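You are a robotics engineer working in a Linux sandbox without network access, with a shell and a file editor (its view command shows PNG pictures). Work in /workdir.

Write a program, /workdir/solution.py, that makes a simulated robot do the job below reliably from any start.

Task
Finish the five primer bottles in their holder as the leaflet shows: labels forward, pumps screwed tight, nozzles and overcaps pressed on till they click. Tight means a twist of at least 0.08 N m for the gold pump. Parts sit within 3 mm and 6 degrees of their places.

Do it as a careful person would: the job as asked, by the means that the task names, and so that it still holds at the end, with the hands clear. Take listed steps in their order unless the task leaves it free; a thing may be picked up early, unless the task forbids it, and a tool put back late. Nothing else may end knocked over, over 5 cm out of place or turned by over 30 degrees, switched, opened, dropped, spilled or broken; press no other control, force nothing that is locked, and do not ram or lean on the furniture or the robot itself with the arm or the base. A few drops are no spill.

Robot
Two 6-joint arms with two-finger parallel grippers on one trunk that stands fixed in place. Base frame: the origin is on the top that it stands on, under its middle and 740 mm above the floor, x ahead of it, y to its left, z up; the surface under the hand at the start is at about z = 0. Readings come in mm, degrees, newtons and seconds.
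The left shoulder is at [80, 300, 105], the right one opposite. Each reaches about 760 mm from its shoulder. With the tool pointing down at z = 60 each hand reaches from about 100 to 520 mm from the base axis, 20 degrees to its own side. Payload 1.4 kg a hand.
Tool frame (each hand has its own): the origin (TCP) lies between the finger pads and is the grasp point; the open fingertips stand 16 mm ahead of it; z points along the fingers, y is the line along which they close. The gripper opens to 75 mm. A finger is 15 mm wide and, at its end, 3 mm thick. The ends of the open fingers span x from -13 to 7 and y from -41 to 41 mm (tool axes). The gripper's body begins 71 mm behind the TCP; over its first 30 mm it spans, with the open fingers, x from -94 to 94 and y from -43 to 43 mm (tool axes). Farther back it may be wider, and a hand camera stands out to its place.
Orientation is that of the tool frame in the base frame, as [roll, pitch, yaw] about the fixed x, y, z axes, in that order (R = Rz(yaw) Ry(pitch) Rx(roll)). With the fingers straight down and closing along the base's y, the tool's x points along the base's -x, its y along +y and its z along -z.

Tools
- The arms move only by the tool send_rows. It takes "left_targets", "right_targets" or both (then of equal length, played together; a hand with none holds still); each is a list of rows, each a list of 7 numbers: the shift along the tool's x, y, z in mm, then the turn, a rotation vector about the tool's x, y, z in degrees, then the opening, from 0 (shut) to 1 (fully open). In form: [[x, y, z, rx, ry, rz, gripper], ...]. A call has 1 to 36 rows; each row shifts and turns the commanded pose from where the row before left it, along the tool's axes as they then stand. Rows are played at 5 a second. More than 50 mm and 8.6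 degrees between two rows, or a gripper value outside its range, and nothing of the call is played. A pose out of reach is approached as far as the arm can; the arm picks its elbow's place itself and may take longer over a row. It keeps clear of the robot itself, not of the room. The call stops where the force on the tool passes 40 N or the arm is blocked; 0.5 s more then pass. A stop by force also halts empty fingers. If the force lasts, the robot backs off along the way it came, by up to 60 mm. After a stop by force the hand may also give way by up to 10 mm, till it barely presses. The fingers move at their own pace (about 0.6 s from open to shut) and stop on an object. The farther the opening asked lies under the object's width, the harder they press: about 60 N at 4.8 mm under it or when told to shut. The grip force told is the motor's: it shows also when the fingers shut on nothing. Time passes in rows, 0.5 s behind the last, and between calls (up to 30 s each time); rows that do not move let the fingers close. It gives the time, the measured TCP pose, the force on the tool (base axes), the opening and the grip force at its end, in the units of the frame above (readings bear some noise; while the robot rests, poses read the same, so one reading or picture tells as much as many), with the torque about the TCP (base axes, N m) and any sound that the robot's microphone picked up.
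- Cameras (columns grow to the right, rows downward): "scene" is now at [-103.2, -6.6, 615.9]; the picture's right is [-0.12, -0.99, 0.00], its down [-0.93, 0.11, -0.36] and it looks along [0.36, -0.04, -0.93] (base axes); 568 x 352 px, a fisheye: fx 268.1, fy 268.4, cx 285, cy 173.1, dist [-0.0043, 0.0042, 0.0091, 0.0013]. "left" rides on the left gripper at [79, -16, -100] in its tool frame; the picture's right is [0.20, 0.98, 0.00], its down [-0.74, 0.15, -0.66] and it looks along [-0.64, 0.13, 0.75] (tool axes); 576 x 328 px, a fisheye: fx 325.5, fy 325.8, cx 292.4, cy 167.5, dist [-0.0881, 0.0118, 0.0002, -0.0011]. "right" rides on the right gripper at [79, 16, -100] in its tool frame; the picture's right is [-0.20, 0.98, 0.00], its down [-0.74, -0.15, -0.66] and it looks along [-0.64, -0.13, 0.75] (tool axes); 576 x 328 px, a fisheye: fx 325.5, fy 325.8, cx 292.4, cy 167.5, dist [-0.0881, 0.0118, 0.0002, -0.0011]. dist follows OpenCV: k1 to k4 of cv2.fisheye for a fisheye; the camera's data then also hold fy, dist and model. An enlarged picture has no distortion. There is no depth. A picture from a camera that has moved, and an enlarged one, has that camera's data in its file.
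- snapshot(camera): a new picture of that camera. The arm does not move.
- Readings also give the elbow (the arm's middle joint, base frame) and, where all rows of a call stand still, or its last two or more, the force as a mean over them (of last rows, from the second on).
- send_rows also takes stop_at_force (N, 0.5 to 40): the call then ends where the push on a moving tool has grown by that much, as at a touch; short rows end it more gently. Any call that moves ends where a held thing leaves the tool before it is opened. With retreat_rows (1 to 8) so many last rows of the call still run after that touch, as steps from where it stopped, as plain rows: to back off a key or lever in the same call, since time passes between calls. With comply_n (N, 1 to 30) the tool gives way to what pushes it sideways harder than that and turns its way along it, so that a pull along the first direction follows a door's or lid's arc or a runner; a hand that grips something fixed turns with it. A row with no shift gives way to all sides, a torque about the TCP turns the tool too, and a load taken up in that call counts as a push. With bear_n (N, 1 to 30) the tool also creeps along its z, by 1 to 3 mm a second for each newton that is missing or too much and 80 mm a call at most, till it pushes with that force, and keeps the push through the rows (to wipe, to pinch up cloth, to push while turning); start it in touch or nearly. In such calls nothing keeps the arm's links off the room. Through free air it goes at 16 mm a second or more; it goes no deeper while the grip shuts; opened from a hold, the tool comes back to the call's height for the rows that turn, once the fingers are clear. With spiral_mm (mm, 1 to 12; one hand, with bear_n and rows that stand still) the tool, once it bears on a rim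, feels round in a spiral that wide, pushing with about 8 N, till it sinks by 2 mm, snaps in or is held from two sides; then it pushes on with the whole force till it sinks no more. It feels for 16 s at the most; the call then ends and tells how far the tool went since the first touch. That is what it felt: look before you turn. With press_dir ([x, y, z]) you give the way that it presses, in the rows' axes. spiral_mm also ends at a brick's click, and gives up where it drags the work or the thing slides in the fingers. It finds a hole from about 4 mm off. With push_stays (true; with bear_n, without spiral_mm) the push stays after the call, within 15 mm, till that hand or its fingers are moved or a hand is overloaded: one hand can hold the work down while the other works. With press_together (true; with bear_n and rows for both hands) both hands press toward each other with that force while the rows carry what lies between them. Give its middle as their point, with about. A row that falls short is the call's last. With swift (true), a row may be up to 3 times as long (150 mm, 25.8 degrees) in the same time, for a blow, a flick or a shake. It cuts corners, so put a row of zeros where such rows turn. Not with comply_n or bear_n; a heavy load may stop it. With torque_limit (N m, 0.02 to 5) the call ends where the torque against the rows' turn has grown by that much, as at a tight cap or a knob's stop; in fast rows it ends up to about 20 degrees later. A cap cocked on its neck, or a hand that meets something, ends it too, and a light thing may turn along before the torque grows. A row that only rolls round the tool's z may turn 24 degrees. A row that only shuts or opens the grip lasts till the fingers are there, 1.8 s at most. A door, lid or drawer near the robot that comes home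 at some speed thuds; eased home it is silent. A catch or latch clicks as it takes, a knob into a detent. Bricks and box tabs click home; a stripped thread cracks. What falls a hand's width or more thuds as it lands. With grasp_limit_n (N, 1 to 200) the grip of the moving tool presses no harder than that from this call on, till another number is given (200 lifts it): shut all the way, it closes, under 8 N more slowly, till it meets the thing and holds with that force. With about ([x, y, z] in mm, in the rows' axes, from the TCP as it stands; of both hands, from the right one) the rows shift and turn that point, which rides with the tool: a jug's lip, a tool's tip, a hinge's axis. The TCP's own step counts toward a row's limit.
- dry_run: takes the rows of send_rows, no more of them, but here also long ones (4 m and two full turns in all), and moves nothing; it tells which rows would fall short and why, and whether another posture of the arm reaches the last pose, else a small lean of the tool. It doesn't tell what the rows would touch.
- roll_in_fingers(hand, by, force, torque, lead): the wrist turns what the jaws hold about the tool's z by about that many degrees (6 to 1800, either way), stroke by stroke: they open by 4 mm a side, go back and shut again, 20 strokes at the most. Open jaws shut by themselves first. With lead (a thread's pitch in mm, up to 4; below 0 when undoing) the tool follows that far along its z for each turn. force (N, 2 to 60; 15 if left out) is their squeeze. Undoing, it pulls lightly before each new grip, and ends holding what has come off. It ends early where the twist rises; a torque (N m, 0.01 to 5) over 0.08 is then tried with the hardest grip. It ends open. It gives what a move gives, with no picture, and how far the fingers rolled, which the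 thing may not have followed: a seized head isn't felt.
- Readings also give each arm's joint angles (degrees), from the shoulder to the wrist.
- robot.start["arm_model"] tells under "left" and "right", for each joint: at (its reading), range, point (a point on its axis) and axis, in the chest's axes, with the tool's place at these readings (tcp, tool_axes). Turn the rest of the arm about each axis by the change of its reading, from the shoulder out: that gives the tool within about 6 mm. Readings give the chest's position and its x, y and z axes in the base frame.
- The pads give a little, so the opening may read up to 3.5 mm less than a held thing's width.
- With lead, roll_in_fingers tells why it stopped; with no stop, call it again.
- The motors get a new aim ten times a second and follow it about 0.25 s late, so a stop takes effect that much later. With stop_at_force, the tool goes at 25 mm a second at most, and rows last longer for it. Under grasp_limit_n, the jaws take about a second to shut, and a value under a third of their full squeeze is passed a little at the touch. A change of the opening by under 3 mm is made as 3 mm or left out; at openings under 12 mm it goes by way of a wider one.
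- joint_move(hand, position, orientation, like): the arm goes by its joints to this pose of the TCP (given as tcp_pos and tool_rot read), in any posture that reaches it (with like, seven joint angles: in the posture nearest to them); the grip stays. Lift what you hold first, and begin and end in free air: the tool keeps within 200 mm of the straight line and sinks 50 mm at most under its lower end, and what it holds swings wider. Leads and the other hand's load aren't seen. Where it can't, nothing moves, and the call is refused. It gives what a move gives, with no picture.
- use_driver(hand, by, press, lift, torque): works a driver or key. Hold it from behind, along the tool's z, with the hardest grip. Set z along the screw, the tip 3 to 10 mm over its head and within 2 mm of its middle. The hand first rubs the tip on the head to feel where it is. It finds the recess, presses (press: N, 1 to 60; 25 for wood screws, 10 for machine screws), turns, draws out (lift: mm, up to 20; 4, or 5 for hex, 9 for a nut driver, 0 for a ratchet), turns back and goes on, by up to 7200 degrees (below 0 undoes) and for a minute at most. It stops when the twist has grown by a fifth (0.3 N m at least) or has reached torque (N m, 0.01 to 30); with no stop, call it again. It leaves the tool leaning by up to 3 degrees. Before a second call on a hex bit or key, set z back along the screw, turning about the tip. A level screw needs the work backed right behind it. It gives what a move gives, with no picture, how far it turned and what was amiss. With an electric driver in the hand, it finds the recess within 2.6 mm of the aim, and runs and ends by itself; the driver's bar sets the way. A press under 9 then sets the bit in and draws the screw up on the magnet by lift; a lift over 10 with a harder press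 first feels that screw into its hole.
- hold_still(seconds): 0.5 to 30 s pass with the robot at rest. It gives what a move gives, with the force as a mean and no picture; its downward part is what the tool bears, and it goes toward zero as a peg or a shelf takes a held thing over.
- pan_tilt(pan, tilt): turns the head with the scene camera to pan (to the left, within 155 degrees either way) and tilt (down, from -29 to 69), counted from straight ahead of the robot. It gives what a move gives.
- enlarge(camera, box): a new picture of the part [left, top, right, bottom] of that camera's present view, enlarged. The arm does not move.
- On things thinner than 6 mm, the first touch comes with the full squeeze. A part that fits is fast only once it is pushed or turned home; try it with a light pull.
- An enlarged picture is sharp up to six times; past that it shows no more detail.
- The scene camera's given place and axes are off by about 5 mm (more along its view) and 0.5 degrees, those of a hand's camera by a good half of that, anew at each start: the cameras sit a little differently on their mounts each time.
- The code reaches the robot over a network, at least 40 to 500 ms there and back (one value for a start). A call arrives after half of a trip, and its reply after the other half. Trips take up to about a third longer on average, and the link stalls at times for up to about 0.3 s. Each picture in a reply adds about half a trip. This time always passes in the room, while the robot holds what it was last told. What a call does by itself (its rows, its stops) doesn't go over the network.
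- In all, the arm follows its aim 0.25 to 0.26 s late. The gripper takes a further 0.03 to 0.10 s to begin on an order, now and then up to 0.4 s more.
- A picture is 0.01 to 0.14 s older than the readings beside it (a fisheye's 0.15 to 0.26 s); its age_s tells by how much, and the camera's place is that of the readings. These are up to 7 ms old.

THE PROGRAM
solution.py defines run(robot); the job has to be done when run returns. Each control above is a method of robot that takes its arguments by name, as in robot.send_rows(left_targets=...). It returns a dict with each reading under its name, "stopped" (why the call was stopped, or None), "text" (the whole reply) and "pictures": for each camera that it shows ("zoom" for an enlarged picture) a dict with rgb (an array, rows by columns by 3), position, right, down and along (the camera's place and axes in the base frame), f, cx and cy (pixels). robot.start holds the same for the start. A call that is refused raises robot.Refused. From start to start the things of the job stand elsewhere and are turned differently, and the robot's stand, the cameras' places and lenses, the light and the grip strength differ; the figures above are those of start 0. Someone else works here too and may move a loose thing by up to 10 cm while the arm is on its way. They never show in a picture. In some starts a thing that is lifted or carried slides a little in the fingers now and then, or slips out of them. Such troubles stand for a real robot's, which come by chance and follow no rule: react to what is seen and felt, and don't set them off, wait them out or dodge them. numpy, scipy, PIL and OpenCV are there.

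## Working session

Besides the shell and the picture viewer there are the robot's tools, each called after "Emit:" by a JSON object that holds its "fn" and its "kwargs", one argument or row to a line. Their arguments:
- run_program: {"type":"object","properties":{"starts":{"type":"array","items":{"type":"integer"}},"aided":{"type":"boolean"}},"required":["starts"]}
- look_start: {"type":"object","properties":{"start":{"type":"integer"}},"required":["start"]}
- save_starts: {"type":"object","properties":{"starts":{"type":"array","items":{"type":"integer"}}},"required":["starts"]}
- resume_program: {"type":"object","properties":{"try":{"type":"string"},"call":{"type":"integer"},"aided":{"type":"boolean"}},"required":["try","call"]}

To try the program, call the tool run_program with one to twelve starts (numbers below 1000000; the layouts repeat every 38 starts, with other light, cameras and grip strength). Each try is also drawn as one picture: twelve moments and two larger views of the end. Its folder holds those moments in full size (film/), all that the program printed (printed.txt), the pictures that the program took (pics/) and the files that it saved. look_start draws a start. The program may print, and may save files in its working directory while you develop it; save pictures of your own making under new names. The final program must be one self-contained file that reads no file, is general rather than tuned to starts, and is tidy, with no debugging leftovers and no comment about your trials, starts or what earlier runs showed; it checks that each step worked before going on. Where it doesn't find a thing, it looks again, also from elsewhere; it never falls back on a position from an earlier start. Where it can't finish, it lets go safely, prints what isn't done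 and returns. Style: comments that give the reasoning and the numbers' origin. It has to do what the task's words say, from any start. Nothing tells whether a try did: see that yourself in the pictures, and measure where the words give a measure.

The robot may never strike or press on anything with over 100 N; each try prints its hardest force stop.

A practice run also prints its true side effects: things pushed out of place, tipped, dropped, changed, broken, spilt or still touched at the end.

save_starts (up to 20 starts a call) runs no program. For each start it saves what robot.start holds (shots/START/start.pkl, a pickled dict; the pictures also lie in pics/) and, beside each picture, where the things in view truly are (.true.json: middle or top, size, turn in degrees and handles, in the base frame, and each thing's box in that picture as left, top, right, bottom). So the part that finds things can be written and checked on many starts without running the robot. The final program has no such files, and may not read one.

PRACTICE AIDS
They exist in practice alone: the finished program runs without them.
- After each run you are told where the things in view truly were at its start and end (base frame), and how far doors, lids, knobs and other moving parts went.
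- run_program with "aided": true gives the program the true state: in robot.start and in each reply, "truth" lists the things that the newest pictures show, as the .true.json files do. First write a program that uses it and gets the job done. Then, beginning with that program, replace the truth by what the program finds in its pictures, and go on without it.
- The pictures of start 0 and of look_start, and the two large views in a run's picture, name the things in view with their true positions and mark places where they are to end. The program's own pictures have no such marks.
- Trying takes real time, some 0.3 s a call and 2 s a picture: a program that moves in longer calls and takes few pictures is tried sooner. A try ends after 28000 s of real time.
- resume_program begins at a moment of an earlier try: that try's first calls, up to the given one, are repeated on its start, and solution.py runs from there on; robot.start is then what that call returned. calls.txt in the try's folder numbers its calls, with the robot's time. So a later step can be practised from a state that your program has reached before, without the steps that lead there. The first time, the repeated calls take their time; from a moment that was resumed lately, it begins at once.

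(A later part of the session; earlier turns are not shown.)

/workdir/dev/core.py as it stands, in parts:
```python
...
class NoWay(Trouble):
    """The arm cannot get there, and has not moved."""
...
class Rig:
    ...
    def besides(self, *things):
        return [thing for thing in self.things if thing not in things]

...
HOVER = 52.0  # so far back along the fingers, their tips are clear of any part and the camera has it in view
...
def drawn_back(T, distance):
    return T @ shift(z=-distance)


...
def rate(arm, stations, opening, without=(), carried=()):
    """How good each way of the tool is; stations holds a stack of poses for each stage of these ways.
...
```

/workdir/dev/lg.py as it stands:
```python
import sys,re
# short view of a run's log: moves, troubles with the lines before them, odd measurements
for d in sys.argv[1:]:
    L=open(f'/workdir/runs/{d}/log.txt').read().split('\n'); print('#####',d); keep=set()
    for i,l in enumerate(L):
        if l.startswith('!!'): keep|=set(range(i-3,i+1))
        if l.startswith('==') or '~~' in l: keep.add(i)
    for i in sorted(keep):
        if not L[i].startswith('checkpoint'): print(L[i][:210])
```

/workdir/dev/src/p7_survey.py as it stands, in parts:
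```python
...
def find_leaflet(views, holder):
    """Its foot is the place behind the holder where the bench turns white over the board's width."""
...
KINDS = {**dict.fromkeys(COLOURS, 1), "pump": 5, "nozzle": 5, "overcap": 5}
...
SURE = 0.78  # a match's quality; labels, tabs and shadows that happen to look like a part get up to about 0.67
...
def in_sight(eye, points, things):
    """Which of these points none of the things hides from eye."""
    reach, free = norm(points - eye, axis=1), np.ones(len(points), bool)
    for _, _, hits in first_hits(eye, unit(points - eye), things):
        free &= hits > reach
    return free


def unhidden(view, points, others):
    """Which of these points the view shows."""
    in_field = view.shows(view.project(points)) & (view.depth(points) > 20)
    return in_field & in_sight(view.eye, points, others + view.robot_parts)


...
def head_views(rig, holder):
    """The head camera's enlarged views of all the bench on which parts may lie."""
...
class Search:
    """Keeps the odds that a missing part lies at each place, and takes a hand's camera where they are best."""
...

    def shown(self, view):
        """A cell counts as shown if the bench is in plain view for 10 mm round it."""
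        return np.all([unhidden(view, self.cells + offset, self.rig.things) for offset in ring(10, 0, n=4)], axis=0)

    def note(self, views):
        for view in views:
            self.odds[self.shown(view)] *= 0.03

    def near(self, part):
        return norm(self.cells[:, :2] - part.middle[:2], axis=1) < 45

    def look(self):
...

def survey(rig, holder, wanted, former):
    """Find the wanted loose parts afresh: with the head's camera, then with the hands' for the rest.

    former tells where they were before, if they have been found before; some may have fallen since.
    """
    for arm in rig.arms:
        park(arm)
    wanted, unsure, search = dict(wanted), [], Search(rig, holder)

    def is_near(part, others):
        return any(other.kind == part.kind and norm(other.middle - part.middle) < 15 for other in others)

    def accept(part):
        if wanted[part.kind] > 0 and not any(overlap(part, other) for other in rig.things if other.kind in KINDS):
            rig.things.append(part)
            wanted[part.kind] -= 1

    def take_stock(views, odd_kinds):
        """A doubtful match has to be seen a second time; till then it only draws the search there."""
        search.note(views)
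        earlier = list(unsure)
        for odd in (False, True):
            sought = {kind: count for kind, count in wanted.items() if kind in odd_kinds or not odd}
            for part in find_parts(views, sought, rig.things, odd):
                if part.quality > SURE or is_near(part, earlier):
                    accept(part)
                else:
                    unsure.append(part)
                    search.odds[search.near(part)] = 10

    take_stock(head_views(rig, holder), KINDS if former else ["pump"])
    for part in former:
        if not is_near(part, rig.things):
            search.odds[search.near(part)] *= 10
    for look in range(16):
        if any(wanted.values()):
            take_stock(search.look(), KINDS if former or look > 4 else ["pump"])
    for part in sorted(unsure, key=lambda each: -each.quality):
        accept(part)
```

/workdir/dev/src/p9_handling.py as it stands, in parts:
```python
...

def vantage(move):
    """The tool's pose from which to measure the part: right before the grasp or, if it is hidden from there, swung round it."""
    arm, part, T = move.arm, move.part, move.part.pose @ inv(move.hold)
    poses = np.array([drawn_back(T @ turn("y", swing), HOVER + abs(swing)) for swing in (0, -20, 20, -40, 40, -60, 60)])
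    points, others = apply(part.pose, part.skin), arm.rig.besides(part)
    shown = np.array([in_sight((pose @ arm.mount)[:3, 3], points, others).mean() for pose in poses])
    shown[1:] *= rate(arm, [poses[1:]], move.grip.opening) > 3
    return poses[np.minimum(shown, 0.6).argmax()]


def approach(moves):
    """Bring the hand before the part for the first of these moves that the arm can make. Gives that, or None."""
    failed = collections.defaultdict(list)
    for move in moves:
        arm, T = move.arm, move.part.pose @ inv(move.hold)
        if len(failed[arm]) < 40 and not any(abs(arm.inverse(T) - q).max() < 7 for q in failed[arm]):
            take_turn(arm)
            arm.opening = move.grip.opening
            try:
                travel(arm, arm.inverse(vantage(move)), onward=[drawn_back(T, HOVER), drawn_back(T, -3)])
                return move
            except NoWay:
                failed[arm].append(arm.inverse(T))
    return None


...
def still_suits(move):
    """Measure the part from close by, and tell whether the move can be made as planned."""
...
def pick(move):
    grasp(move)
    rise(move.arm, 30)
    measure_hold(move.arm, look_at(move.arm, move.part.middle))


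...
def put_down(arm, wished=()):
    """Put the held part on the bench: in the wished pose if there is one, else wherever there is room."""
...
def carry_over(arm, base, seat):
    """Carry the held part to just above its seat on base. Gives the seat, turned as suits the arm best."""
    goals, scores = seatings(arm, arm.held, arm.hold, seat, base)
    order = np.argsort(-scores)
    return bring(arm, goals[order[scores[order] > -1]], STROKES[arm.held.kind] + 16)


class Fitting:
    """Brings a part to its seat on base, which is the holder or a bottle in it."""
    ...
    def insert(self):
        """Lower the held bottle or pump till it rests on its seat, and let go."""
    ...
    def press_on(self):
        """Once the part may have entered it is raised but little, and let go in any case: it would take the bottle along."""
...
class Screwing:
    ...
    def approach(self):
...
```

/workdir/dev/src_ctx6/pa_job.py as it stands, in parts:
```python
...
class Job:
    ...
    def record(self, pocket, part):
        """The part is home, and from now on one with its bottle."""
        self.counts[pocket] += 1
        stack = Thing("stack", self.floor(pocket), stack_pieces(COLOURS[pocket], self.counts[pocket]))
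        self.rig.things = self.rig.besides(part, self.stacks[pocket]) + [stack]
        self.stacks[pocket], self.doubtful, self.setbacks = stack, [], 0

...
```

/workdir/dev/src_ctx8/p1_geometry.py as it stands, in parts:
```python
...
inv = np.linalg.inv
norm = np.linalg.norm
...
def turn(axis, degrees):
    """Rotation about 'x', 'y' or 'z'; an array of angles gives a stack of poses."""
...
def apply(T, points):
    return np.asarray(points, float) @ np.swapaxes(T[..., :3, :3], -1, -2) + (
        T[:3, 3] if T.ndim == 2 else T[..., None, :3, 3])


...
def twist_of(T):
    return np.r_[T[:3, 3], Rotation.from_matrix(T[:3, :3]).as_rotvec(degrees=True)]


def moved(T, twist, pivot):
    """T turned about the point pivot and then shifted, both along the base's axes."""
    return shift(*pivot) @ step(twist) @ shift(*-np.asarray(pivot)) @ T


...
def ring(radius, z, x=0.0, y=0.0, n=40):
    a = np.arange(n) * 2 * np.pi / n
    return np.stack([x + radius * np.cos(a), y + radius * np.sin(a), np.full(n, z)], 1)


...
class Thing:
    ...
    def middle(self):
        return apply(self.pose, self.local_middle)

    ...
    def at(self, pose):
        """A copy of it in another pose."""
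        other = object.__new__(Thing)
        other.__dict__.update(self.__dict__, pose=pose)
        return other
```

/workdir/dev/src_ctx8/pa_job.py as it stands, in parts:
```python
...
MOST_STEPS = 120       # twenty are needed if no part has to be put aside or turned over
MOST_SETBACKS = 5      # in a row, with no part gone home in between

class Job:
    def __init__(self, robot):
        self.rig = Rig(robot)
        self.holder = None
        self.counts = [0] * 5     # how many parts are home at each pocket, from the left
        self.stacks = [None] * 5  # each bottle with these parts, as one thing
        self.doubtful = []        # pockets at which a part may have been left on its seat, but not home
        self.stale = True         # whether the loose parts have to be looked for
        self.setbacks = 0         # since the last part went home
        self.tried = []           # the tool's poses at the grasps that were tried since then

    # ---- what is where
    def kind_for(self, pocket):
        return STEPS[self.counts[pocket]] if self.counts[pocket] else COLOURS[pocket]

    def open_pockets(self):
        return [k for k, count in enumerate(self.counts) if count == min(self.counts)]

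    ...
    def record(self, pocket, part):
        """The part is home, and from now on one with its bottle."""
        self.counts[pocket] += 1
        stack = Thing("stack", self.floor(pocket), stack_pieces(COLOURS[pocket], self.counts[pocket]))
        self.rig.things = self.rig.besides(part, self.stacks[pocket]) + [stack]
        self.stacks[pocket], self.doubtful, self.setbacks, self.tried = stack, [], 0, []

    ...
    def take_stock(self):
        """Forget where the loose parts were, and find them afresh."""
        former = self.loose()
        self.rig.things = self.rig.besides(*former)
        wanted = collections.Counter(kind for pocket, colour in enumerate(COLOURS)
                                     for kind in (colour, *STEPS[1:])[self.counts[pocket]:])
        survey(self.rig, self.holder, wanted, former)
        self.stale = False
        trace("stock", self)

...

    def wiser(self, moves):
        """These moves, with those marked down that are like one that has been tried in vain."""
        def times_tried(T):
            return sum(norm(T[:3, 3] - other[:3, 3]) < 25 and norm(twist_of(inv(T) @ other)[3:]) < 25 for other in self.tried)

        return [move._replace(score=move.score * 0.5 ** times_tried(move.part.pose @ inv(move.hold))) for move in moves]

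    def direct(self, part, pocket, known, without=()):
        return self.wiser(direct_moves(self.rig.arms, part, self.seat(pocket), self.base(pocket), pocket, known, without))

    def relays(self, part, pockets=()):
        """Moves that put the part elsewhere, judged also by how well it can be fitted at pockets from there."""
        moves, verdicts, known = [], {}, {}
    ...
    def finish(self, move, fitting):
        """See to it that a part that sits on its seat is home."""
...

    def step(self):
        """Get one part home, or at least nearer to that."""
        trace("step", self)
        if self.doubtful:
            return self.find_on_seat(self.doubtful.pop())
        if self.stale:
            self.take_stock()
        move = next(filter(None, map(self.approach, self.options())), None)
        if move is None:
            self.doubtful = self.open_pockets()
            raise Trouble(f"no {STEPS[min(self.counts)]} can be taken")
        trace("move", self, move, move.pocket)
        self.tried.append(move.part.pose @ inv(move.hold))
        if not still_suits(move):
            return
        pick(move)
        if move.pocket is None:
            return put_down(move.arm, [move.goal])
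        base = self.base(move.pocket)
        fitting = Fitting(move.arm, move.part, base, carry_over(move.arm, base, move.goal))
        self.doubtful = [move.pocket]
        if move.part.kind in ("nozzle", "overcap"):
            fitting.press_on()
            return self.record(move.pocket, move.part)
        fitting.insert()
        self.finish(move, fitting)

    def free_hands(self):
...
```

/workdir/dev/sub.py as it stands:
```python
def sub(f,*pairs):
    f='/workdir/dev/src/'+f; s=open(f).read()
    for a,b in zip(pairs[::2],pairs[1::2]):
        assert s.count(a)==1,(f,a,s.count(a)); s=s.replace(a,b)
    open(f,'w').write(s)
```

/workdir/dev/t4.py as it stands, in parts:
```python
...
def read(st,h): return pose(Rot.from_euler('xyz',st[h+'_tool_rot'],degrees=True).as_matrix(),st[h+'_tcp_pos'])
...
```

```bash
cd /workdir/dev; python - <<'E'
from sub import sub
s=open('src/p9_handling.py').read()
old=s[s.index('def vantage('):s.index('def approach(')]
sub('p9_handling.py',old,'''def vantage(move):
    """The tool's pose from which to measure the part: right before the grasp or, if it is hidden from there, near to that."""
    arm, part, T = move.arm, move.part, move.part.pose @ inv(move.hold)
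    points, others = apply(part.pose, part.skin), arm.rig.besides(part)
    best, most = None, 0.25
    for yaw, swing in sorted(itertools.product(range(-180, 180, 30), range(-60, 61, 20)), key=norm):
        pose = drawn_back(moved(T, (0, 0, 0, 0, 0, yaw), T[:3, 3]) @ turn("y", swing), HOVER + min(norm((yaw, swing)), 60))
        if yaw == swing == 0 or rate(arm, [pose[None]], move.grip.opening)[0] > 3:
            shown = in_sight((pose @ arm.mount)[:3, 3], points, others).mean()
            if shown > 0.6:
                return pose
            if shown > most:
                best, most = pose, shown + 0.1
    if best is None:
        raise NoWay(f"the {part.kind} is hidden from all sides")
    return best


''')
sub('p7_survey.py','''    def shown(self, view):
        """A cell counts as shown if the bench is in plain view for 10 mm round it."""
        return np.all([unhidden(view, self.cells + offset, self.rig.things) for offset in ring(10, 0, n=4)], axis=0)

    def note(self, views):
        for view in views:
            self.odds[self.shown(view)] *= 0.03
''','''    def note(self, views):
        """A part is seldom missed in plain view, but more often where it seems to touch something."""
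        for offsets, factor in ((ring(10, 0, n=4), 0.25), (np.vstack([ring(22, 0, n=4), ring(22, 22, n=4)]), 0.1)):
            shown = [np.all([unhidden(view, self.cells + offset, self.rig.things) for offset in offsets], axis=0)
                     for view in views]
            self.odds[np.any(shown, axis=0)] *= factor
''',
'''    def near(self, part):
        return norm(self.cells[:, :2] - part.middle[:2], axis=1) < 45
''','''    def near(self, part, distance):
        return norm(self.cells[:, :2] - part.middle[:2], axis=1) < distance
''',
'''def survey(rig, holder, wanted, former):''','''def survey(rig, holder, wanted, urgent, former):''',
'''    former tells where they were before, if they have been found before; some may have fallen since.
''','''    The search goes on for longer while one of the urgent kinds is missing. former tells where the
    parts were before, if they have been found before; some may have fallen since.
''',
'''    wanted, unsure, search = dict(wanted), [], Search(rig, holder)
''','''    views = head_views(rig, holder)
    rig.things = [thing for thing in rig.things if thing.kind != "leaflet"] + [find_leaflet(views, holder)]
    wanted, unsure, search = dict(wanted), [], Search(rig, holder)
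''',
'''        """A doubtful match has to be seen a second time; till then it only draws the search there."""
        search.note(views)
        earlier = list(unsure)
''','''        """A doubtful match draws the search there, and counts only if nothing better turns up."""
        search.note(views)
''',
'''                if part.quality > SURE or is_near(part, earlier):
                    accept(part)
                else:
                    unsure.append(part)
                    search.odds[search.near(part)] = 10

    take_stock(head_views(rig, holder), KINDS if former else ["pump"])
''','''                if part.quality > SURE:
                    accept(part)
                else:
                    if sum(is_near(part, [other]) for other in unsure) < 2:
                        search.odds[search.near(part, 35)] = 10
                    unsure.append(part)

    take_stock(views, KINDS if former else ["pump"])
''',
'''            search.odds[search.near(part)] *= 10
    for look in range(16):
        if any(wanted.values()):
''','''            search.odds *= 1 + 6 * search.near(part, 45) + 3 * search.near(part, 120)
    for look in range(32):
        if any(count for kind, count in wanted.items() if look < 14 or kind in urgent):
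''')
s=open('src/pa_job.py').read()
old=s[s.index('    def wiser('):s.index('    def direct(')]
sub('pa_job.py',old,'''    def wiser(self, moves):
        """These moves, with those marked down that take or fit a part like one that has been tried in vain."""
        def doubt(move, other):
            grasp_twist = twist_of(move.hold @ inv(move.part.pose) @ other.part.pose @ inv(other.hold))
            if norm(grasp_twist[:3]) < 25 and norm(grasp_twist[3:]) < 25:
                return 0.5
            same_task = (move.arm, move.part.kind, move.pocket) == (other.arm, other.part.kind, other.pocket)
            return 0.75 if same_task and move.pocket is not None and move.hold[:3, 2] @ other.hold[:3, 2] > 0.98 else 1.0

        return [move._replace(score=move.score * np.prod([doubt(move, other) for other in self.tried])) for move in moves]

''',
'''        self.tried = []           # the tool's poses at the grasps that were tried since then
''','''        self.tried = []           # the moves that were begun and did not bring a part home
''',
'''        self.stacks[pocket], self.doubtful, self.setbacks, self.tried = stack, [], 0, []''',
'''        self.stacks[pocket], self.doubtful, self.setbacks = stack, [], 0''',
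'''        survey(self.rig, self.holder, wanted, former)''','''        survey(self.rig, self.holder, wanted, [self.kind_for(pocket) for pocket in self.open_pockets()], former)''',
'''        self.tried.append(move.part.pose @ inv(move.hold))
        if not still_suits(move):
            return
        pick(move)
        if move.pocket is None:
            return put_down(move.arm, [move.goal])
        base = self.base(move.pocket)
        fitting = Fitting(move.arm, move.part, base, carry_over(move.arm, base, move.goal))
        self.doubtful = [move.pocket]
        if move.part.kind in ("nozzle", "overcap"):
            fitting.press_on()
            return self.record(move.pocket, move.part)
        fitting.insert()
        self.finish(move, fitting)
''','''        self.tried.append(move._replace(part=move.part.at(move.part.pose)))
        if still_suits(move):
            pick(move)
            if move.pocket is None:
                put_down(move.arm, [move.goal])
            else:
                self.fit(move)
                self.tried.pop()
''',
'''    def step(self):
''','''    def fit(self, move):
        """Bring the held part home."""
        base = self.base(move.pocket)
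        fitting = Fitting(move.arm, move.part, base, carry_over(move.arm, base, move.goal))
        self.doubtful = [move.pocket]
        if move.part.kind in ("nozzle", "overcap"):
            fitting.press_on()
            self.record(move.pocket, move.part)
        else:
            fitting.insert()
            self.finish(move, fitting)

    def step(self):
''',
'MOST_SETBACKS = 5 ','MOST_SETBACKS = 7 ')
E
python build.py; sed -n '/^class Thing/,/^def /p' src/p1_geometry.py | head -60; (timeout 560 python plansim.py 0 1 2 3 4 5 6 7 8 9 > ps_a.txt 2>&1 & timeout 560 python plansim.py 10 11 12 13 14 15 16 17 18 19 > ps_b.txt 2>&1; wait); cat ps_a.txt ps_b.txt | cut -c1-700
```

```text
class Thing:
    """Something in the room: its kind, its pose and the pieces that it is made of."""

    def __init__(self, kind, pose, pieces=None):
        self.kind, self.pose = kind, pose
        self.quality, self.ends_known = 1.0, False  # how well it matched when found; whether its open end has been made out
        self.pieces = SHAPES[kind] if pieces is None else pieces
        corners = np.vstack([piece.corners for piece in self.pieces])
        self.local_middle = (corners.min(0) + corners.max(0)) / 2
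        self.radius = norm(corners - self.local_middle, axis=1).max()
        self.skin = np.vstack([piece.corners[::5 if piece.round else 2] for piece in self.pieces if piece.solid])

    @property
    def middle(self):
        return apply(self.pose, self.local_middle)

    @property
    def axis(self):
        return self.pose[:3, 2]

    def point(self, height):
        """The point of its axis at that height over its lower end."""
        return apply(self.pose, (0, 0, height))

    def corners(self):
        return apply(self.pose, np.vstack([piece.corners for piece in self.pieces]))

    def distance(self, points):
        local = apply(inv(self.pose), points)
        return np.min([piece.distance(local) for piece in self.pieces if piece.solid], axis=0)

    def at(self, pose):
        """A copy of it in another pose."""
        other = object.__new__(Thing)
        other.__dict__.update(self.__dict__, pose=pose)
        return other

0 35s 1:pump(427,-25,12|90)->ump(150,75,12|90) l slant7 bank0 w25 s8.3 | 1:pump(481,-164,12|90)->ump(150,75,12|90) r slant19 bank12 w25 s8.3 | 1:pump(147,-195,12|90)->ump(450,-0,12|90) l slant30 bank0 w4 s7.9 | 1:pump(237,-299,12|90)->ump(150,75,12|90) r slant50 bank36 w4 s6.2 LOW overcap(172,-327,15|0)r slant15 bank0 w25 s7.4
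1 34s 0:pump(262,-151,12|90)->ump(150,30,12|90) r slant0 bank0 w9 s5.2 | 1:pump(170,-104,12|90)->ump(150,30,12|90) r slant15 bank0 w25 s8.5 | 1:pump(455,-142,12|90)->ump(150,30,12|90) r slant32 bank12 w25 s8.0 | 1:pump(532,-272,12|90)->ump(150,30,12|90) r slant15 bank0 w25 s8.5 LOW
2 26s 1:pump(165,-97,12|90)->pump(150,0,12|90) r slant0 bank0 w25 s8.5 | 1:pump(291,-226,12|90)->mp(150,-30,12|90) r slant8 bank0 w4 s5.4 | 1:pump(153,-294,12|90)->mp(150,-30,12|90) r slant39 bank36 w4 s1.1 LOW
3 29s 1:pump(415,90,12|90)->p(165,-120,12|90) l slant7 bank0 w25 s8.5 | 1:pump(175,-54,12|90)->mp(150,105,12|90) l slant0 bank0 w25 s8.6 | 1:pump(117,-164,12|90)->mp(150,-15,12|90) r slant12 bank12 w25 s8.0 LOW
4 28s 1:pump(263,42,12|90)->p(225,-135,12|90) r slant12 bank12 w4 s7.1 | 1:pump(483,-205,12|90)->pump(150,0,12|90) r slant15 bank0 w25 s8.5 | 1:pump(304,-206,12|90)->pump(150,0,12|90) r slant0 bank0 w25 s8.5 LOW overcap(345,31,15|0)l slant15 bank0 w25 s7.5
5 34s 1:pump(451,-109,12|90)->pump(150,0,12|90) r slant15 bank0 w25 s8.5 | 1:pump(553,-335,13|90)->ump(150,-0,12|90) r slant14 bank12 w25 s8.2 | 1:nozzle(239,-178,7|0)->zzle(435,-60,7|0) r slant15 bank0 w16 s8.9 | 1:pump(286,-193,12|90)->ump(435,75,12|90) r slant25 bank12 w4 s6.3 LOW
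6 23s 0:pump(247,5,33|129)->mp(405,150,12|90) l slant6 bank0 w4 s10.7 | 1:pump(408,-50,12|90)->mp(405,105,12|90) l slant15 bank0 w25 s8.6 | 1:pump(489,-193,12|90)->ump(405,60,12|90) r slant50 bank36 w4 s6.7 LOW pump(442,-148,12|90)r slant25 bank12 w25 s6.0
7 33s 1:pump(310,-107,12|90)->mp(405,165,12|90) l slant32 bank12 w4 s5.6 | 1:pump(141,-133,12|90)->pump(405,0,12|90) r slant7 bank0 w25 s8.5 | 1:pump(201,-392,12|90)->pump(405,0,12|90) r slant7 bank0 w25 s8.5 | 1:pump(410,-410,12|90)->pump(405,0,12|90) r slant15 bank0 w4 s7.9 | 3:overcap(224,-162,15|0)->cap(405,-60,15|0) r slant8 bank0 w25 s2.4 LOW
8 28s 1:pump(552,-287,12|90)->pump(150,0,12|90) r slant12 bank12 w4 s7.5 | 1:pump(529,-336,12|90)->ump(150,-0,12|90) r slant25 bank12 w25 s8.2 | 1:pump(345,-17,12|90)->pump(150,0,12|90) r slant25 bank12 w4 s3.2 LOW
9 35s 0:orange(180,243,38|0)->nge(450,285,38|0) l slant45 bank0 w34 s5.1 | 1:pump(220,-139,12|90)->mp(165,-30,12|90) r slant12 bank12 w25 s8.2 | 1:pump(299,-338,12|90)->mp(165,-30,12|90) r slant0 bank0 w25 s8.5 | 1:pump(221,-347,12|90)->mp(165,-30,12|90) r slant19 bank12 w25 s7.7 | 1:pump(264,-15,12|90)->mp(165,-30,12|90) l slant50 bank36 w4 s1.5 LOW
10 26s 1:pump(449,-348,12|90)->ump(150,60,12|90) r slant7 bank0 w25 s8.5 | 1:pump(188,-364,12|90)->ump(435,30,12|90) r slant15 bank0 w4 s6.0 | 1:pump(302,-401,12|90)->ump(150,60,12|90) r slant15 bank0 w25 s8.4 LOW
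11 47s 0:pink(154,283,38|0)->nk(285,-135,38|0) l slant37 bank0 w34 s1.0 | 1:pump(573,-20,12|90)->p(285,-135,12|90) r slant32 bank24 w4 s7.2 | 1:pump(335,-1,12|90)->mp(150,105,12|90) l slant37 bank36 w4 s3.0 LOW pump(150,105,12|90)l slant45 bank0 w25 s7.2 nozzle(245,23,7|0)r slant30 bank0 w16 s5.3 overcap(628,-13,15|0)r slant45 bank0 w25 s4.5
Traceback (most recent call last):
  File "/workdir/dev/plansim.py", line 40, in <module>
    for s in map(int,sys.argv[1:] or L): sim(make(s),s)
                                             ~~~~^^^
  File "/workdir/dev/plansim.py", line 17, in make
    fixed,parts=L[s]; g.things=[Thing(*x) for x in fixed+parts]; job.holder=H=g.things[0]
                ~^^^
KeyError: 12
```

Emit:
{"fn": "run_program", "kwargs": {
  "starts": [2,3,4,5]
}}

```text
start 2: the program ran to its end; ended at 3177 s after 1515 calls; force stops 0; side effects: none; picture: runs/037_start2/film.png
truly, at the start (base frame, mm): green primer bottle middle [221.0, 301.0, 38.0], turned -141.0 degrees; yellow primer bottle middle [354.0, 171.0, 38.0], turned -74.0 degrees; orange primer bottle middle [169.0, 143.0, 38.0], turned -46.0 degrees; pink primer bottle middle [380.0, 93.0, 38.0], turned 50.0 degrees; purple primer bottle middle [168.0, 54.0, 38.0], turned 17.0 degrees; gold pump middle [171.0, -92.0, 12.0], turned 144.0 degrees; white nozzle middle [358.0, -38.0, 7.0], turned 173.0 degrees; round overcap middle [134.0, -428.0, 15.0], turned 128.0 degrees; gold pump middle [273.0, -452.0, 12.0], turned -38.0 degrees; white nozzle middle [473.0, -63.0, 7.0], turned -166.0 degrees; round overcap middle [514.0, -345.0, 15.0], turned 165.0 degrees; gold pump middle [160.0, -288.0, 12.0], turned 125.0 degrees; white nozzle middle [421.0,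 -144.0, 7.0], turned 167.0 degrees; round overcap middle [416.0, -188.0, 15.0], turned 153.0 degrees; gold pump middle [298.0, -218.0, 21.0], turned -153.0 degrees; round overcap middle [504.0, -217.0, 15.0], turned 91.0 degrees
truly, at the end (base frame, mm): green primer bottle middle [301.0, 70.0, 44.0], turned 90.0 degrees; yellow primer bottle middle [301.0, 10.0, 44.0], turned -90.0 degrees; orange primer bottle middle [301.0, -50.0, 44.0], turned 92.0 degrees; pink primer bottle middle [301.0, -110.0, 44.0], turned 90.0 degrees; purple primer bottle middle [301.0, -170.0, 44.0], turned 91.0 degrees; gold pump middle [301.0, 70.0, 60.0], turned -176.0 degrees; white nozzle middle [358.0, -38.0, 7.0], turned 173.0 degrees; round overcap middle [134.0, -428.0, 15.0], turned 128.0 degrees; gold pump middle [301.0, -170.0, 60.0], turned -165.0 degrees; white nozzle middle [473.0, -63.0, 7.0], turned -166.0 degrees; round overcap middle [514.0, -345.0, 15.0], turned 165.0 degrees; gold pump middle [301.0, -50.0, 60.0], turned 143.0 degrees; white nozzle middle [421.0, -144.0, 7.0], turned 167.0 degrees; round overcap middle [416.0, -188.0, 15.0], turned 153.0 degrees; gold pump middle [301.0, 10.0, 60.0], turned 179.0 degrees; white nozzle middle [206.0, -166.0, 7.0], turned -8.0 degrees
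Looking again, as the pump is not in the fingers as it should be.
Looking again, as no pump can be taken.
Looking again, as no pump can be taken.
Looking again, as no pump can be taken.
Looking again, as no pump can be taken.
Looking again, as no pump can be taken.
Looking again, as no pump can be taken.
Looking again, as no pump can be taken.
Looking again, as no pump can be taken.
Not done: the green bottle has no nozzle; the yellow bottle has no nozzle; the orange bottle has no nozzle; the pink bottle has no pump; the purple bottle has no nozzle.

start 3: the program ran to its end; ended at 1709 s after 997 calls; force stops 0; side effects: none; picture: runs/037_start3/film.png
truly, at the start (base frame, mm): green primer bottle middle [353.0, 171.0, 38.0], turned -96.0 degrees; yellow primer bottle middle [298.0, 418.0, 38.0], turned 23.0 degrees; orange primer bottle middle [253.0, 286.0, 38.0], turned 59.0 degrees; pink primer bottle middle [385.0, 474.0, 38.0], turned 74.0 degrees; purple primer bottle middle [287.0, 349.0, 38.0], turned 24.0 degrees; gold pump middle [111.0, -159.0, 12.0], turned -149.0 degrees; white nozzle middle [442.0, 332.0, 7.0], turned -26.0 degrees; round overcap middle [136.0, -220.0, 15.0], turned 128.0 degrees; gold pump middle [411.0, 98.0, 12.0], turned -89.0 degrees; round overcap middle [533.0, -178.0, 15.0], turned 44.0 degrees; gold pump middle [169.0, -47.0, 12.0], turned 115.0 degrees; round overcap middle [361.0, -350.0, 15.0], turned -160.0 degrees; gold pump middle [506.0, -72.0, 13.0], turned 82.0 degrees; round overcap middle [447.0, -26.0, 15.0], turned -116.0 degrees; gold pump middle [434.0, -267.0, 13.0], turned 48.0 degrees; white nozzle middle [404.0, 146.0, 7.0], turned -177.0 degrees
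truly, at the end (base frame, mm): green primer bottle middle [302.0, 220.0, 44.0], turned -90.0 degrees; yellow primer bottle middle [302.0, 159.0, 44.0], turned -90.0 degrees; orange primer bottle middle [302.0, 101.0, 44.0], turned -90.0 degrees; pink primer bottle middle [300.0, 40.0, 44.0], turned -90.0 degrees; purple primer bottle middle [301.0, -20.0, 44.0], turned -90.0 degrees; gold pump middle [300.0, 40.0, 60.0], turned -166.0 degrees; white nozzle middle [301.0, 220.0, 103.0], turned -27.0 degrees; round overcap middle [300.0, 40.0, 101.0], turned 157.0 degrees; gold pump middle [302.0, 159.0, 60.0], turned -169.0 degrees; round overcap middle [302.0, 101.0, 101.0], turned 121.0 degrees; round overcap middle [301.0, -20.0, 101.0], turned -109.0 degrees; gold pump middle [302.0, 101.0, 60.0], turned -161.0 degrees; round overcap middle [302.0, 159.0, 101.0], turned -107.0 degrees; gold pump middle [301.0, -20.0, 60.0], turned 173.0 degrees; white nozzle middle [302.0, 101.0, 103.0], turned 102.0 degrees; round overcap middle [302.0, 220.0, 101.0], turned -131.0 degrees
All five bottles are finished.

start 4: the program ran to its end; ended at 1564 s after 1076 calls; force stops 0; side effects: none; picture: runs/037_start4/film.png
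truly, at the start (base frame, mm): green primer bottle middle [325.0, 449.0, 38.0], turned -85.0 degrees; yellow primer bottle middle [284.0, 508.0, 38.0], turned 161.0 degrees; orange primer bottle middle [465.0, 311.0, 38.0], turned 64.0 degrees; pink primer bottle middle [28.0, 477.0, 38.0], turned 12.0 degrees; purple primer bottle middle [362.0, 528.0, 38.0], turned 25.0 degrees; gold pump middle [406.0, 291.0, 12.0], turned -38.0 degrees; white nozzle middle [210.0, 376.0, 7.0], turned -67.0 degrees; round overcap middle [347.0, 30.0, 15.0], turned 135.0 degrees; gold pump middle [306.0, -209.0, 12.0], turned 177.0 degrees; white nozzle middle [474.0, 384.0, 7.0], turned -128.0 degrees; round overcap middle [468.0, 156.0, 15.0], turned 46.0 degrees; gold pump middle [137.0, 12.0, 12.0], turned -176.0 degrees; white nozzle middle [115.0, 105.0, 7.0], turned 10.0 degrees; round overcap middle [410.0, 134.0, 15.0], turned 33.0 degrees; gold pump middle [265.0, 41.0, 12.0], turned -154.0 degrees; white nozzle middle [476.0, 54.0, 7.0], turned -26.0 degrees
truly, at the end (base frame, mm): green primer bottle middle [301.0, 320.0, 44.0], turned -90.0 degrees; yellow primer bottle middle [302.0, 261.0, 44.0], turned 90.0 degrees; orange primer bottle middle [302.0, 199.0, 44.0], turned -90.0 degrees; pink primer bottle middle [301.0, 141.0, 44.0], turned -90.0 degrees; purple primer bottle middle [302.0, 80.0, 44.0], turned 0.0 degrees; gold pump middle [302.0, 261.0, 60.0], turned -128.0 degrees; white nozzle middle [301.0, 261.0, 103.0], turned -128.0 degrees; round overcap middle [302.0, 199.0, 101.0], turned 125.0 degrees; gold pump middle [302.0, 80.0, 60.0], turned -177.0 degrees; white nozzle middle [301.0, 320.0, 103.0], turned 174.0 degrees; round overcap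 middle [301.0, 320.0, 101.0], turned 66.0 degrees; gold pump middle [301.0, 141.0, 60.0], turned -165.0 degrees; round overcap middle [302.0, 261.0, 101.0], turned 112.0 degrees; gold pump middle [302.0, 199.0, 60.0], turned -147.0 degrees; white nozzle middle [302.0, 80.0, 103.0], turned -22.0 degrees; round overcap middle [301.0, 141.0, 101.0], turned -89.0 degrees
All five bottles are finished.

start 5: the program ran to its end; ended at 1457 s after 974 calls; force stops 0; side effects: none; picture: runs/037_start5/film.png
truly, at the start (base frame, mm): green primer bottle middle [203.0, 73.0, 38.0], turned -80.0 degrees; yellow primer bottle middle [421.0, 75.0, 38.0], turned 90.0 degrees; orange primer bottle middle [481.0, 66.0, 38.0], turned 123.0 degrees; pink primer bottle middle [441.0, 182.0, 38.0], turned -126.0 degrees; purple primer bottle middle [445.0, 282.0, 38.0], turned -96.0 degrees; gold pump middle [469.0, -315.0, 13.0], turned 5.0 degrees; white nozzle middle [368.0, 333.0, 7.0], turned 136.0 degrees; round overcap middle [186.0, -77.0, 15.0], turned 100.0 degrees; gold pump middle [395.0, -32.0, 12.0], turned -6.0 degrees; white nozzle middle [225.0, 246.0, 7.0], turned 37.0 degrees; round overcap middle [263.0, -319.0, 15.0], turned -47.0 degrees; gold pump middle [567.0, -330.0, 12.0], turned 1.0 degrees; white nozzle middle [376.0, -122.0, 7.0], turned 82.0 degrees; round overcap middle [304.0, -396.0, 15.0], turned 24.0 degrees; gold pump middle [462.0, -103.0, 12.0], turned 108.0 degrees; white nozzle middle [248.0, -175.0, 7.0], turned -2.0 degrees
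truly, at the end (base frame, mm): green primer bottle middle [301.0, 120.0, 44.0], turned -89.0 degrees; yellow primer bottle middle [302.0, 60.0, 44.0], turned 90.0 degrees; orange primer bottle middle [302.0, 0.0, 44.0], turned 90.0 degrees; pink primer bottle middle [302.0, -60.0, 44.0], turned 90.0 degrees; purple primer bottle middle [301.0, -120.0, 44.0], turned -89.0 degrees; gold pump middle [302.0, -60.0, 60.0], turned -163.0 degrees; white nozzle middle [301.0, 120.0, 103.0], turned 135.0 degrees; round overcap middle [301.0, 120.0, 101.0], turned 49.0 degrees; gold pump middle [301.0, 120.0, 60.0], turned 176.0 degrees; white nozzle middle [301.0, 60.0, 103.0], turned -21.0 degrees; round overcap middle [302.0, 0.0, 101.0], turned 58.0 degrees; gold pump middle [302.0, 0.0, 60.0], turned 178.0 degrees; round overcap middle [301.0, -120.0, 101.0], turned 84.0 degrees; gold pump middle [302.0, 60.0, 60.0], turned -179.0 degrees; round overcap middle [302.0, -60.0, 101.0], turned -148.0 degrees; gold pump middle [301.0, -120.0, 60.0], turned 169.0 degrees
All five bottles are finished.
```

```bash
cd /workdir/dev; python lg.py 037_start4 | grep -v "File " | cut -c1-300 | head -50; grep -n -A16 "purple(" /workdir/runs/037_start4/log.txt | cut -c1-420 | head -60
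```

```text
##### 037_start4
== [143 199s 150r] green(323,450,38|0) l slant8 bank0 w34 s11.7 -> 0 [0, 0, 0, 0, 0]
== [167 228s 173r] yellow(281,509,38|1) l slant8 bank0 w34 s11.6 -> 1 [1, 0, 0, 0, 0]
== [193 263s 199r] orange(463,312,38|0) l slant23 bank0 w34 s11.5 -> 2 [1, 1, 0, 0, 0]
== [226 306s 230r] pink(27,475,38|0) l slant0 bank0 w34 s11.4 -> 3 [1, 1, 1, 0, 0]
== [254 343s 258r] purple(360,529,38|0) l slant8 bank0 w34 s11.4 -> 4 [1, 1, 1, 1, 0]
== [284 382s 286r] pump(135,12,12|90) r slant45 bank0 w25 s10.0 -> 3 [1, 1, 1, 1, 1]
== [357 512s 381r] pump(403,291,12|90) l slant7 bank0 w25 s8.5 -> pump(150,-60,12|90) [1, 1, 1, 2, 1]
== [379 546s 404r] pump(150,-61,12|90) r slant22 bank0 w25 s11.3 -> 1 [1, 1, 1, 2, 1]
== [449 677s 497r] pump(263,41,12|90) l slant32 bank12 w4 s6.9 -> pump(225,-135,12|90) [1, 2, 1, 2, 1]
== [477 716s 522r] pump(225,-136,12|90) r slant22 bank0 w25 s10.9 -> 2 [1, 2, 1, 2, 1]
== [576 879s 646r] pump(486,-208,12|90) r slant15 bank0 w25 s8.5 -> pump(150,-0,12|90) [1, 2, 2, 2, 1]
== [601 915s 673r] pump(150,2,12|90) l slant30 bank0 w25 s11.4 -> 0 [1, 2, 2, 2, 1]
== [676 1053s 766r] pump(305,-209,12|90) r slant0 bank0 w25 s8.5 -> pump(150,0,12|90) [2, 2, 2, 2, 1]
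== [697 1080s 784r] pump(149,-0,12|90) r slant30 bank0 w25 s11.4 -> 4 [2, 2, 2, 2, 1]
== [771 1209s 870r] nozzle(471,384,7|0) l slant15 bank0 w16 s11.3 -> 0 [2, 2, 2, 2, 2]
== [803 1246s 893r] nozzle(207,376,7|0) l slant15 bank0 w16 s11.3 -> 1 [3, 2, 2, 2, 2]
== [831 1279s 917r] nozzle(363,123,7|0) l slant15 bank0 w16 s11.3 -> 2 [3, 3, 2, 2, 2]
== [859 1311s 938r] nozzle(113,105,7|0) l slant15 bank0 w16 s11.3 -> 3 [3, 3, 3, 2, 2]
== [885 1341s 957r] nozzle(474,54,7|0) l slant15 bank0 w16 s11.3 -> 4 [3, 3, 3, 3, 2]
== [918 1378s 982r] overcap(465,156,15|0) l slant15 bank0 w25 s11.6 -> 0 [3, 3, 3, 3, 3]
== [940 1407s 1002r] overcap(409,135,13|0) l slant15 bank0 w25 s11.6 -> 1 [4, 3, 3, 3, 3]
== [967 1440s 1025r] overcap(346,30,15|0) l slant8 bank0 w25 s8.4 -> 2 [4, 4, 3, 3, 3]
== [994 1477s 1048r] overcap(433,-106,15|0) r slant30 bank0 w25 s11.4 -> 3 [4, 4, 4, 3, 3]
== [1027 1516s 1073r] overcap(532,-108,15|0) r slant22 bank0 w25 s11.5 -> 4 [4, 4, 4, 4, 3]
2:stock [141 194s 146r] ['purple(360,529,38|0)0.87', 'yellow(282,509,38|0)0.99', 'pink(27,475,38|0)0.98', 'green(323,450,38|0)0.99', 'nozzle(471,384,7|0)0.98', 'nozzle(207,376,7|0)0.93', 'orange(463,312,38|0)0.93', 'pump(403,291,12|90)0.91', 'overcap(465,156,15|0)0.92', 'overcap(407,134,15|0)0.88', 'nozzle(363,123,7|0)0.96', 'nozzle(113,105,7|0)1.00', 'nozzle(474,54,7|0)1.00', 'pump(263,41,12|90)0.95', 'overcap(346,3
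3-== [143 199s 150r] green(323,450,38|0) l slant8 bank0 w34 s11.7 -> 0 [0, 0, 0, 0, 0]
4-  [144] measure green score 0.96 seen 0.69 moved [-0.6 -0.6 -0.2 -0.1 -0.   0.2]
5-  [144] measure yellow score 0.91 seen 0.31 moved [-0.4 -0.1 -0.2  0.2 -0.3 -0.6]
6-  lags 2 5 4 1 1 1
7-  [151] gripped width 33.6 force 28.7
8-  [153] hold green score 0.96 seen 0.66 moved [-0.6 -0.1 -0.1 -0.2  0.2  0.1]
9-  [156] hold green score 0.94 seen 0.66 moved [ 0.  -0.  -0.  -0.  -0.1 -0. ]
10-  [156] measure holder score 0.84 seen 0.28 moved [-0.8 -0.3 -0.4  0.1 -0.  -0.1]
11-  lags 1 1
12-  [159] push aim 13 left 14.2 force 0.3 
13-  [160] push aim 4 left 5.4 force 0.1 
14-  [161] push aim -6 left -0.2 force 5.1 
15-  [165] measure holder score 0.84 seen 0.23 moved [ 1.  -0.1  0.3 -0.1 -0.  -0.1]
16-  [165] measure green score 0.98 seen 0.58 moved [ 0.1  0.5 -0.   0.3 -0.2  0.9]
17-  [165] seated [ 0.3  0.8 -0.   0.3 -0.2  0.9]
18-checkpoint 165
--
66:== [254 343s 258r] purple(360,529,38|0) l slant8 bank0 w34 s11.4 -> 4 [1, 1, 1, 1, 0]
67-  [255] measure purple score 0.73 seen 0.68 moved [-0.8 -1.2 -0.5  0.2 -0.4  0.2]
68-  lags 4 3 1 3 3 2
69-  [262] gripped width 33.6 force 27.5
70-  [264] hold purple score 0.69 seen 0.66 moved [ 0.  -0.2 -0.4 -0.1  0.  -0.1]
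71-  [267] hold purple score 0.68 seen 0.66 moved [ 0.2 -0.  -0.2 -0.2 -0.3  0. ]
72-  [267] measure holder score 0.69 seen 0.28 moved [-0.2  0.9 -0.3  0.1 -0.4  0.1]
73-  lags 2 3 4 4 5 6
74-  [274] push aim 13 left 18.5 force 1.0 
75-  [275] push aim 4 left 7.9 force 0.9 
76-  [276] push aim -6 left 0.7 force 3.1 
77-  [280] measure holder score 0.81 seen 0.25 moved [ 0.4 -1.6 -2.3 -0.1 -0.5  0. ]
78-  [280] measure purple score 0.65 seen 0.59 moved [-0.3 -0.2  2.7  0.1  0.9  0.7]
79-  [280] seated [-1.  -0.1  2.7  0.1  0.9  0.7]
80-checkpoint 280
81-== [284 382s 286r] pump(135,12,12|90) r slant45 bank0 w25 s10.0 -> 3 [1, 1, 1, 1, 1]
82-  [285] measure pump score 0.72 seen 0.51 moved [ 0.8  1.3  0.5 -0.2 -0.  -0.4]
```

View /workdir/runs/037_start4/film.png

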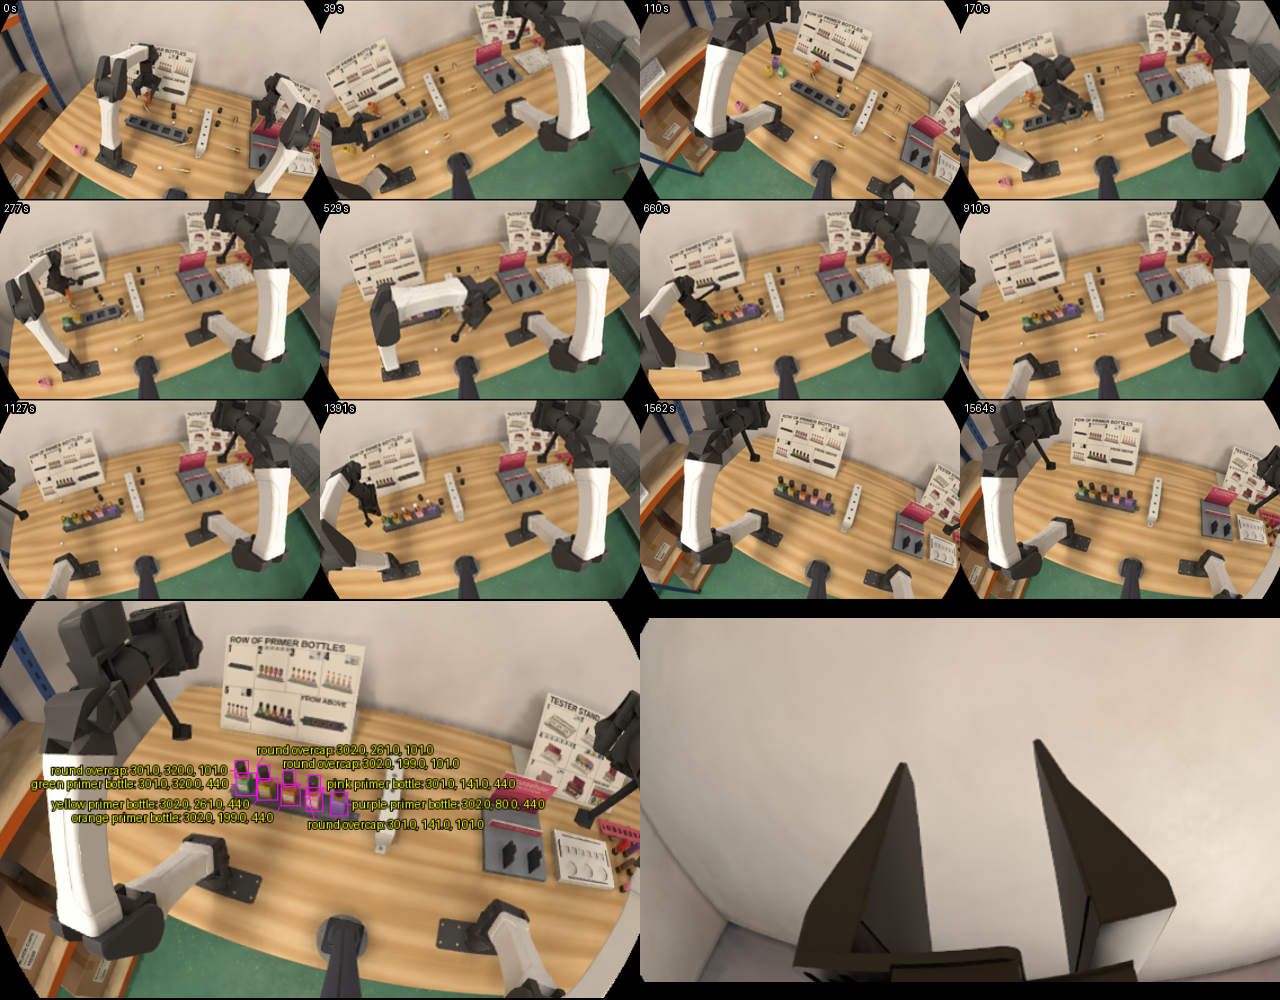

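```bash
cd /workdir/dev; sed -n '/^HOLDER_TOP\|^PITCH\|^COLOURS/p;/^for colour/,/^SHAPES\["pump"\]/p' src/p1_geometry.py; grep -n "label" src/p1_geometry.py src/p2_vision.py; sed -n '/^class View/,/^def first_hits\|^class Outline/p' src/p2_vision.py | head -90; python mont.py 4 400 /workdir/runs/037_start4/dbg/0255_* /workdir/runs/037_start4/dbg/0264_* /workdir/runs/037_start4/dbg/0280_*
```

```text
COLOURS = ("green", "yellow", "orange", "pink", "purple")  # the leaflet's order, left to right
PITCH, HOLDER_TOP, POCKET_FLOOR = 60.0, 25.35, 6.0
src/p1_geometry.py:153:# its lower end, with z along its axis; a bottle has the same label toward +x and -x.
class View:
    """An enlarged picture (these have no distortion) and its camera's pose."""

    def __init__(self, picture, pose, wood, robot_parts=()):
        self.rgb = cv2.GaussianBlur(picture["rgb"].astype(np.float32), (0, 0), 0.6)
        self.size = np.array(self.rgb.shape[1::-1])
        self.f, self.centre = picture["f"], np.array([picture["cx"], picture["cy"]])
        self.pose, self.wood, self.robot_parts = pose, wood, list(robot_parts)
        self.maps = {}
        # The exposure changes from picture to picture, so take the wood's brightness from this one.
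        log = np.log((self.rgb[::6, ::6].reshape(-1, 3) + 4) / (wood + 4))
        wooden = (norm(log[:, ::2] - log[:, 1:2], axis=1) < 0.09) & (log[:, 1] > -0.7)
        if wooden.mean() > 0.08:
            self.wood = (wood + 4) * np.exp(np.median(log[wooden, 1])) - 4

    @property
    def eye(self):
        return self.pose[:3, 3]

    def depth(self, points):
        return (points - self.eye) @ self.pose[:3, 2]

    def in_front(self, corners):
        """The corners of what is left of a convex piece once the part beside and behind the camera is cut off."""
        depths = self.depth(corners) - 40
        ahead = depths > 0
        near, far = corners[~ahead][:, None], corners[ahead]
        share = depths[~ahead][:, None] / (depths[~ahead][:, None] - depths[ahead])
        return np.vstack([far, (near + share[..., None] * (far - near)).reshape(-1, 3)])

    def project(self, points):
        local = (points - self.eye) @ self.pose[:3, :3]
        return self.f * local[..., :2] / np.maximum(local[..., 2:], 1.0) + self.centre

    def rays(self, pixels):
        flat = (np.asarray(pixels, float) - self.centre) / self.f
        return unit(np.concatenate([flat, np.ones_like(flat[..., :1])], -1) @ self.pose[:3, :3].T)

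    def on_level(self, pixels, z):
        rays = self.rays(pixels)
        return self.eye + rays * (z - self.eye[2]) / np.minimum(rays[..., 2:], -1e-3)

    def scale(self, point):
        """Pixels per mm at that point."""
        return self.f / max(self.depth(point), 1.0)

    def shows(self, pixels, border=4):
        return ((pixels > border) & (pixels < self.size - 1 - border)).all(-1)

    def likeness(self, colour):
        """A map that rises by about 1 from outside to inside a piece of that colour."""
        if "index" not in self.maps:
            log = np.log((self.rgb + 4) / (self.wood + 4).astype(np.float32))
            coords = (log[..., 0] - log[..., 1] - GREY_IN_WOOD[0],
                      log[..., 2] - log[..., 1] - GREY_IN_WOOD[1], log[..., 1])
            cells = [np.clip((c - low) / gap + 0.5, 0, n - 1).astype(np.int32)
                     for c, low, gap, n in zip(coords, GRID_LOW, GRID_STEP, GRID_SIZE)]
            self.maps["index"] = np.ravel_multi_index(cells, GRID_SIZE)
            self.maps["dark"] = -3.5 * log.mean(2)  # merely darker than what lies round it
            self.maps["light"] = -self.maps["dark"]
        if colour not in self.maps:
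            self.maps[colour] = COLOUR_TABLES[colour][self.maps["index"]]
        return self.maps[colour]


def first_hits(eye, rays, things):
```

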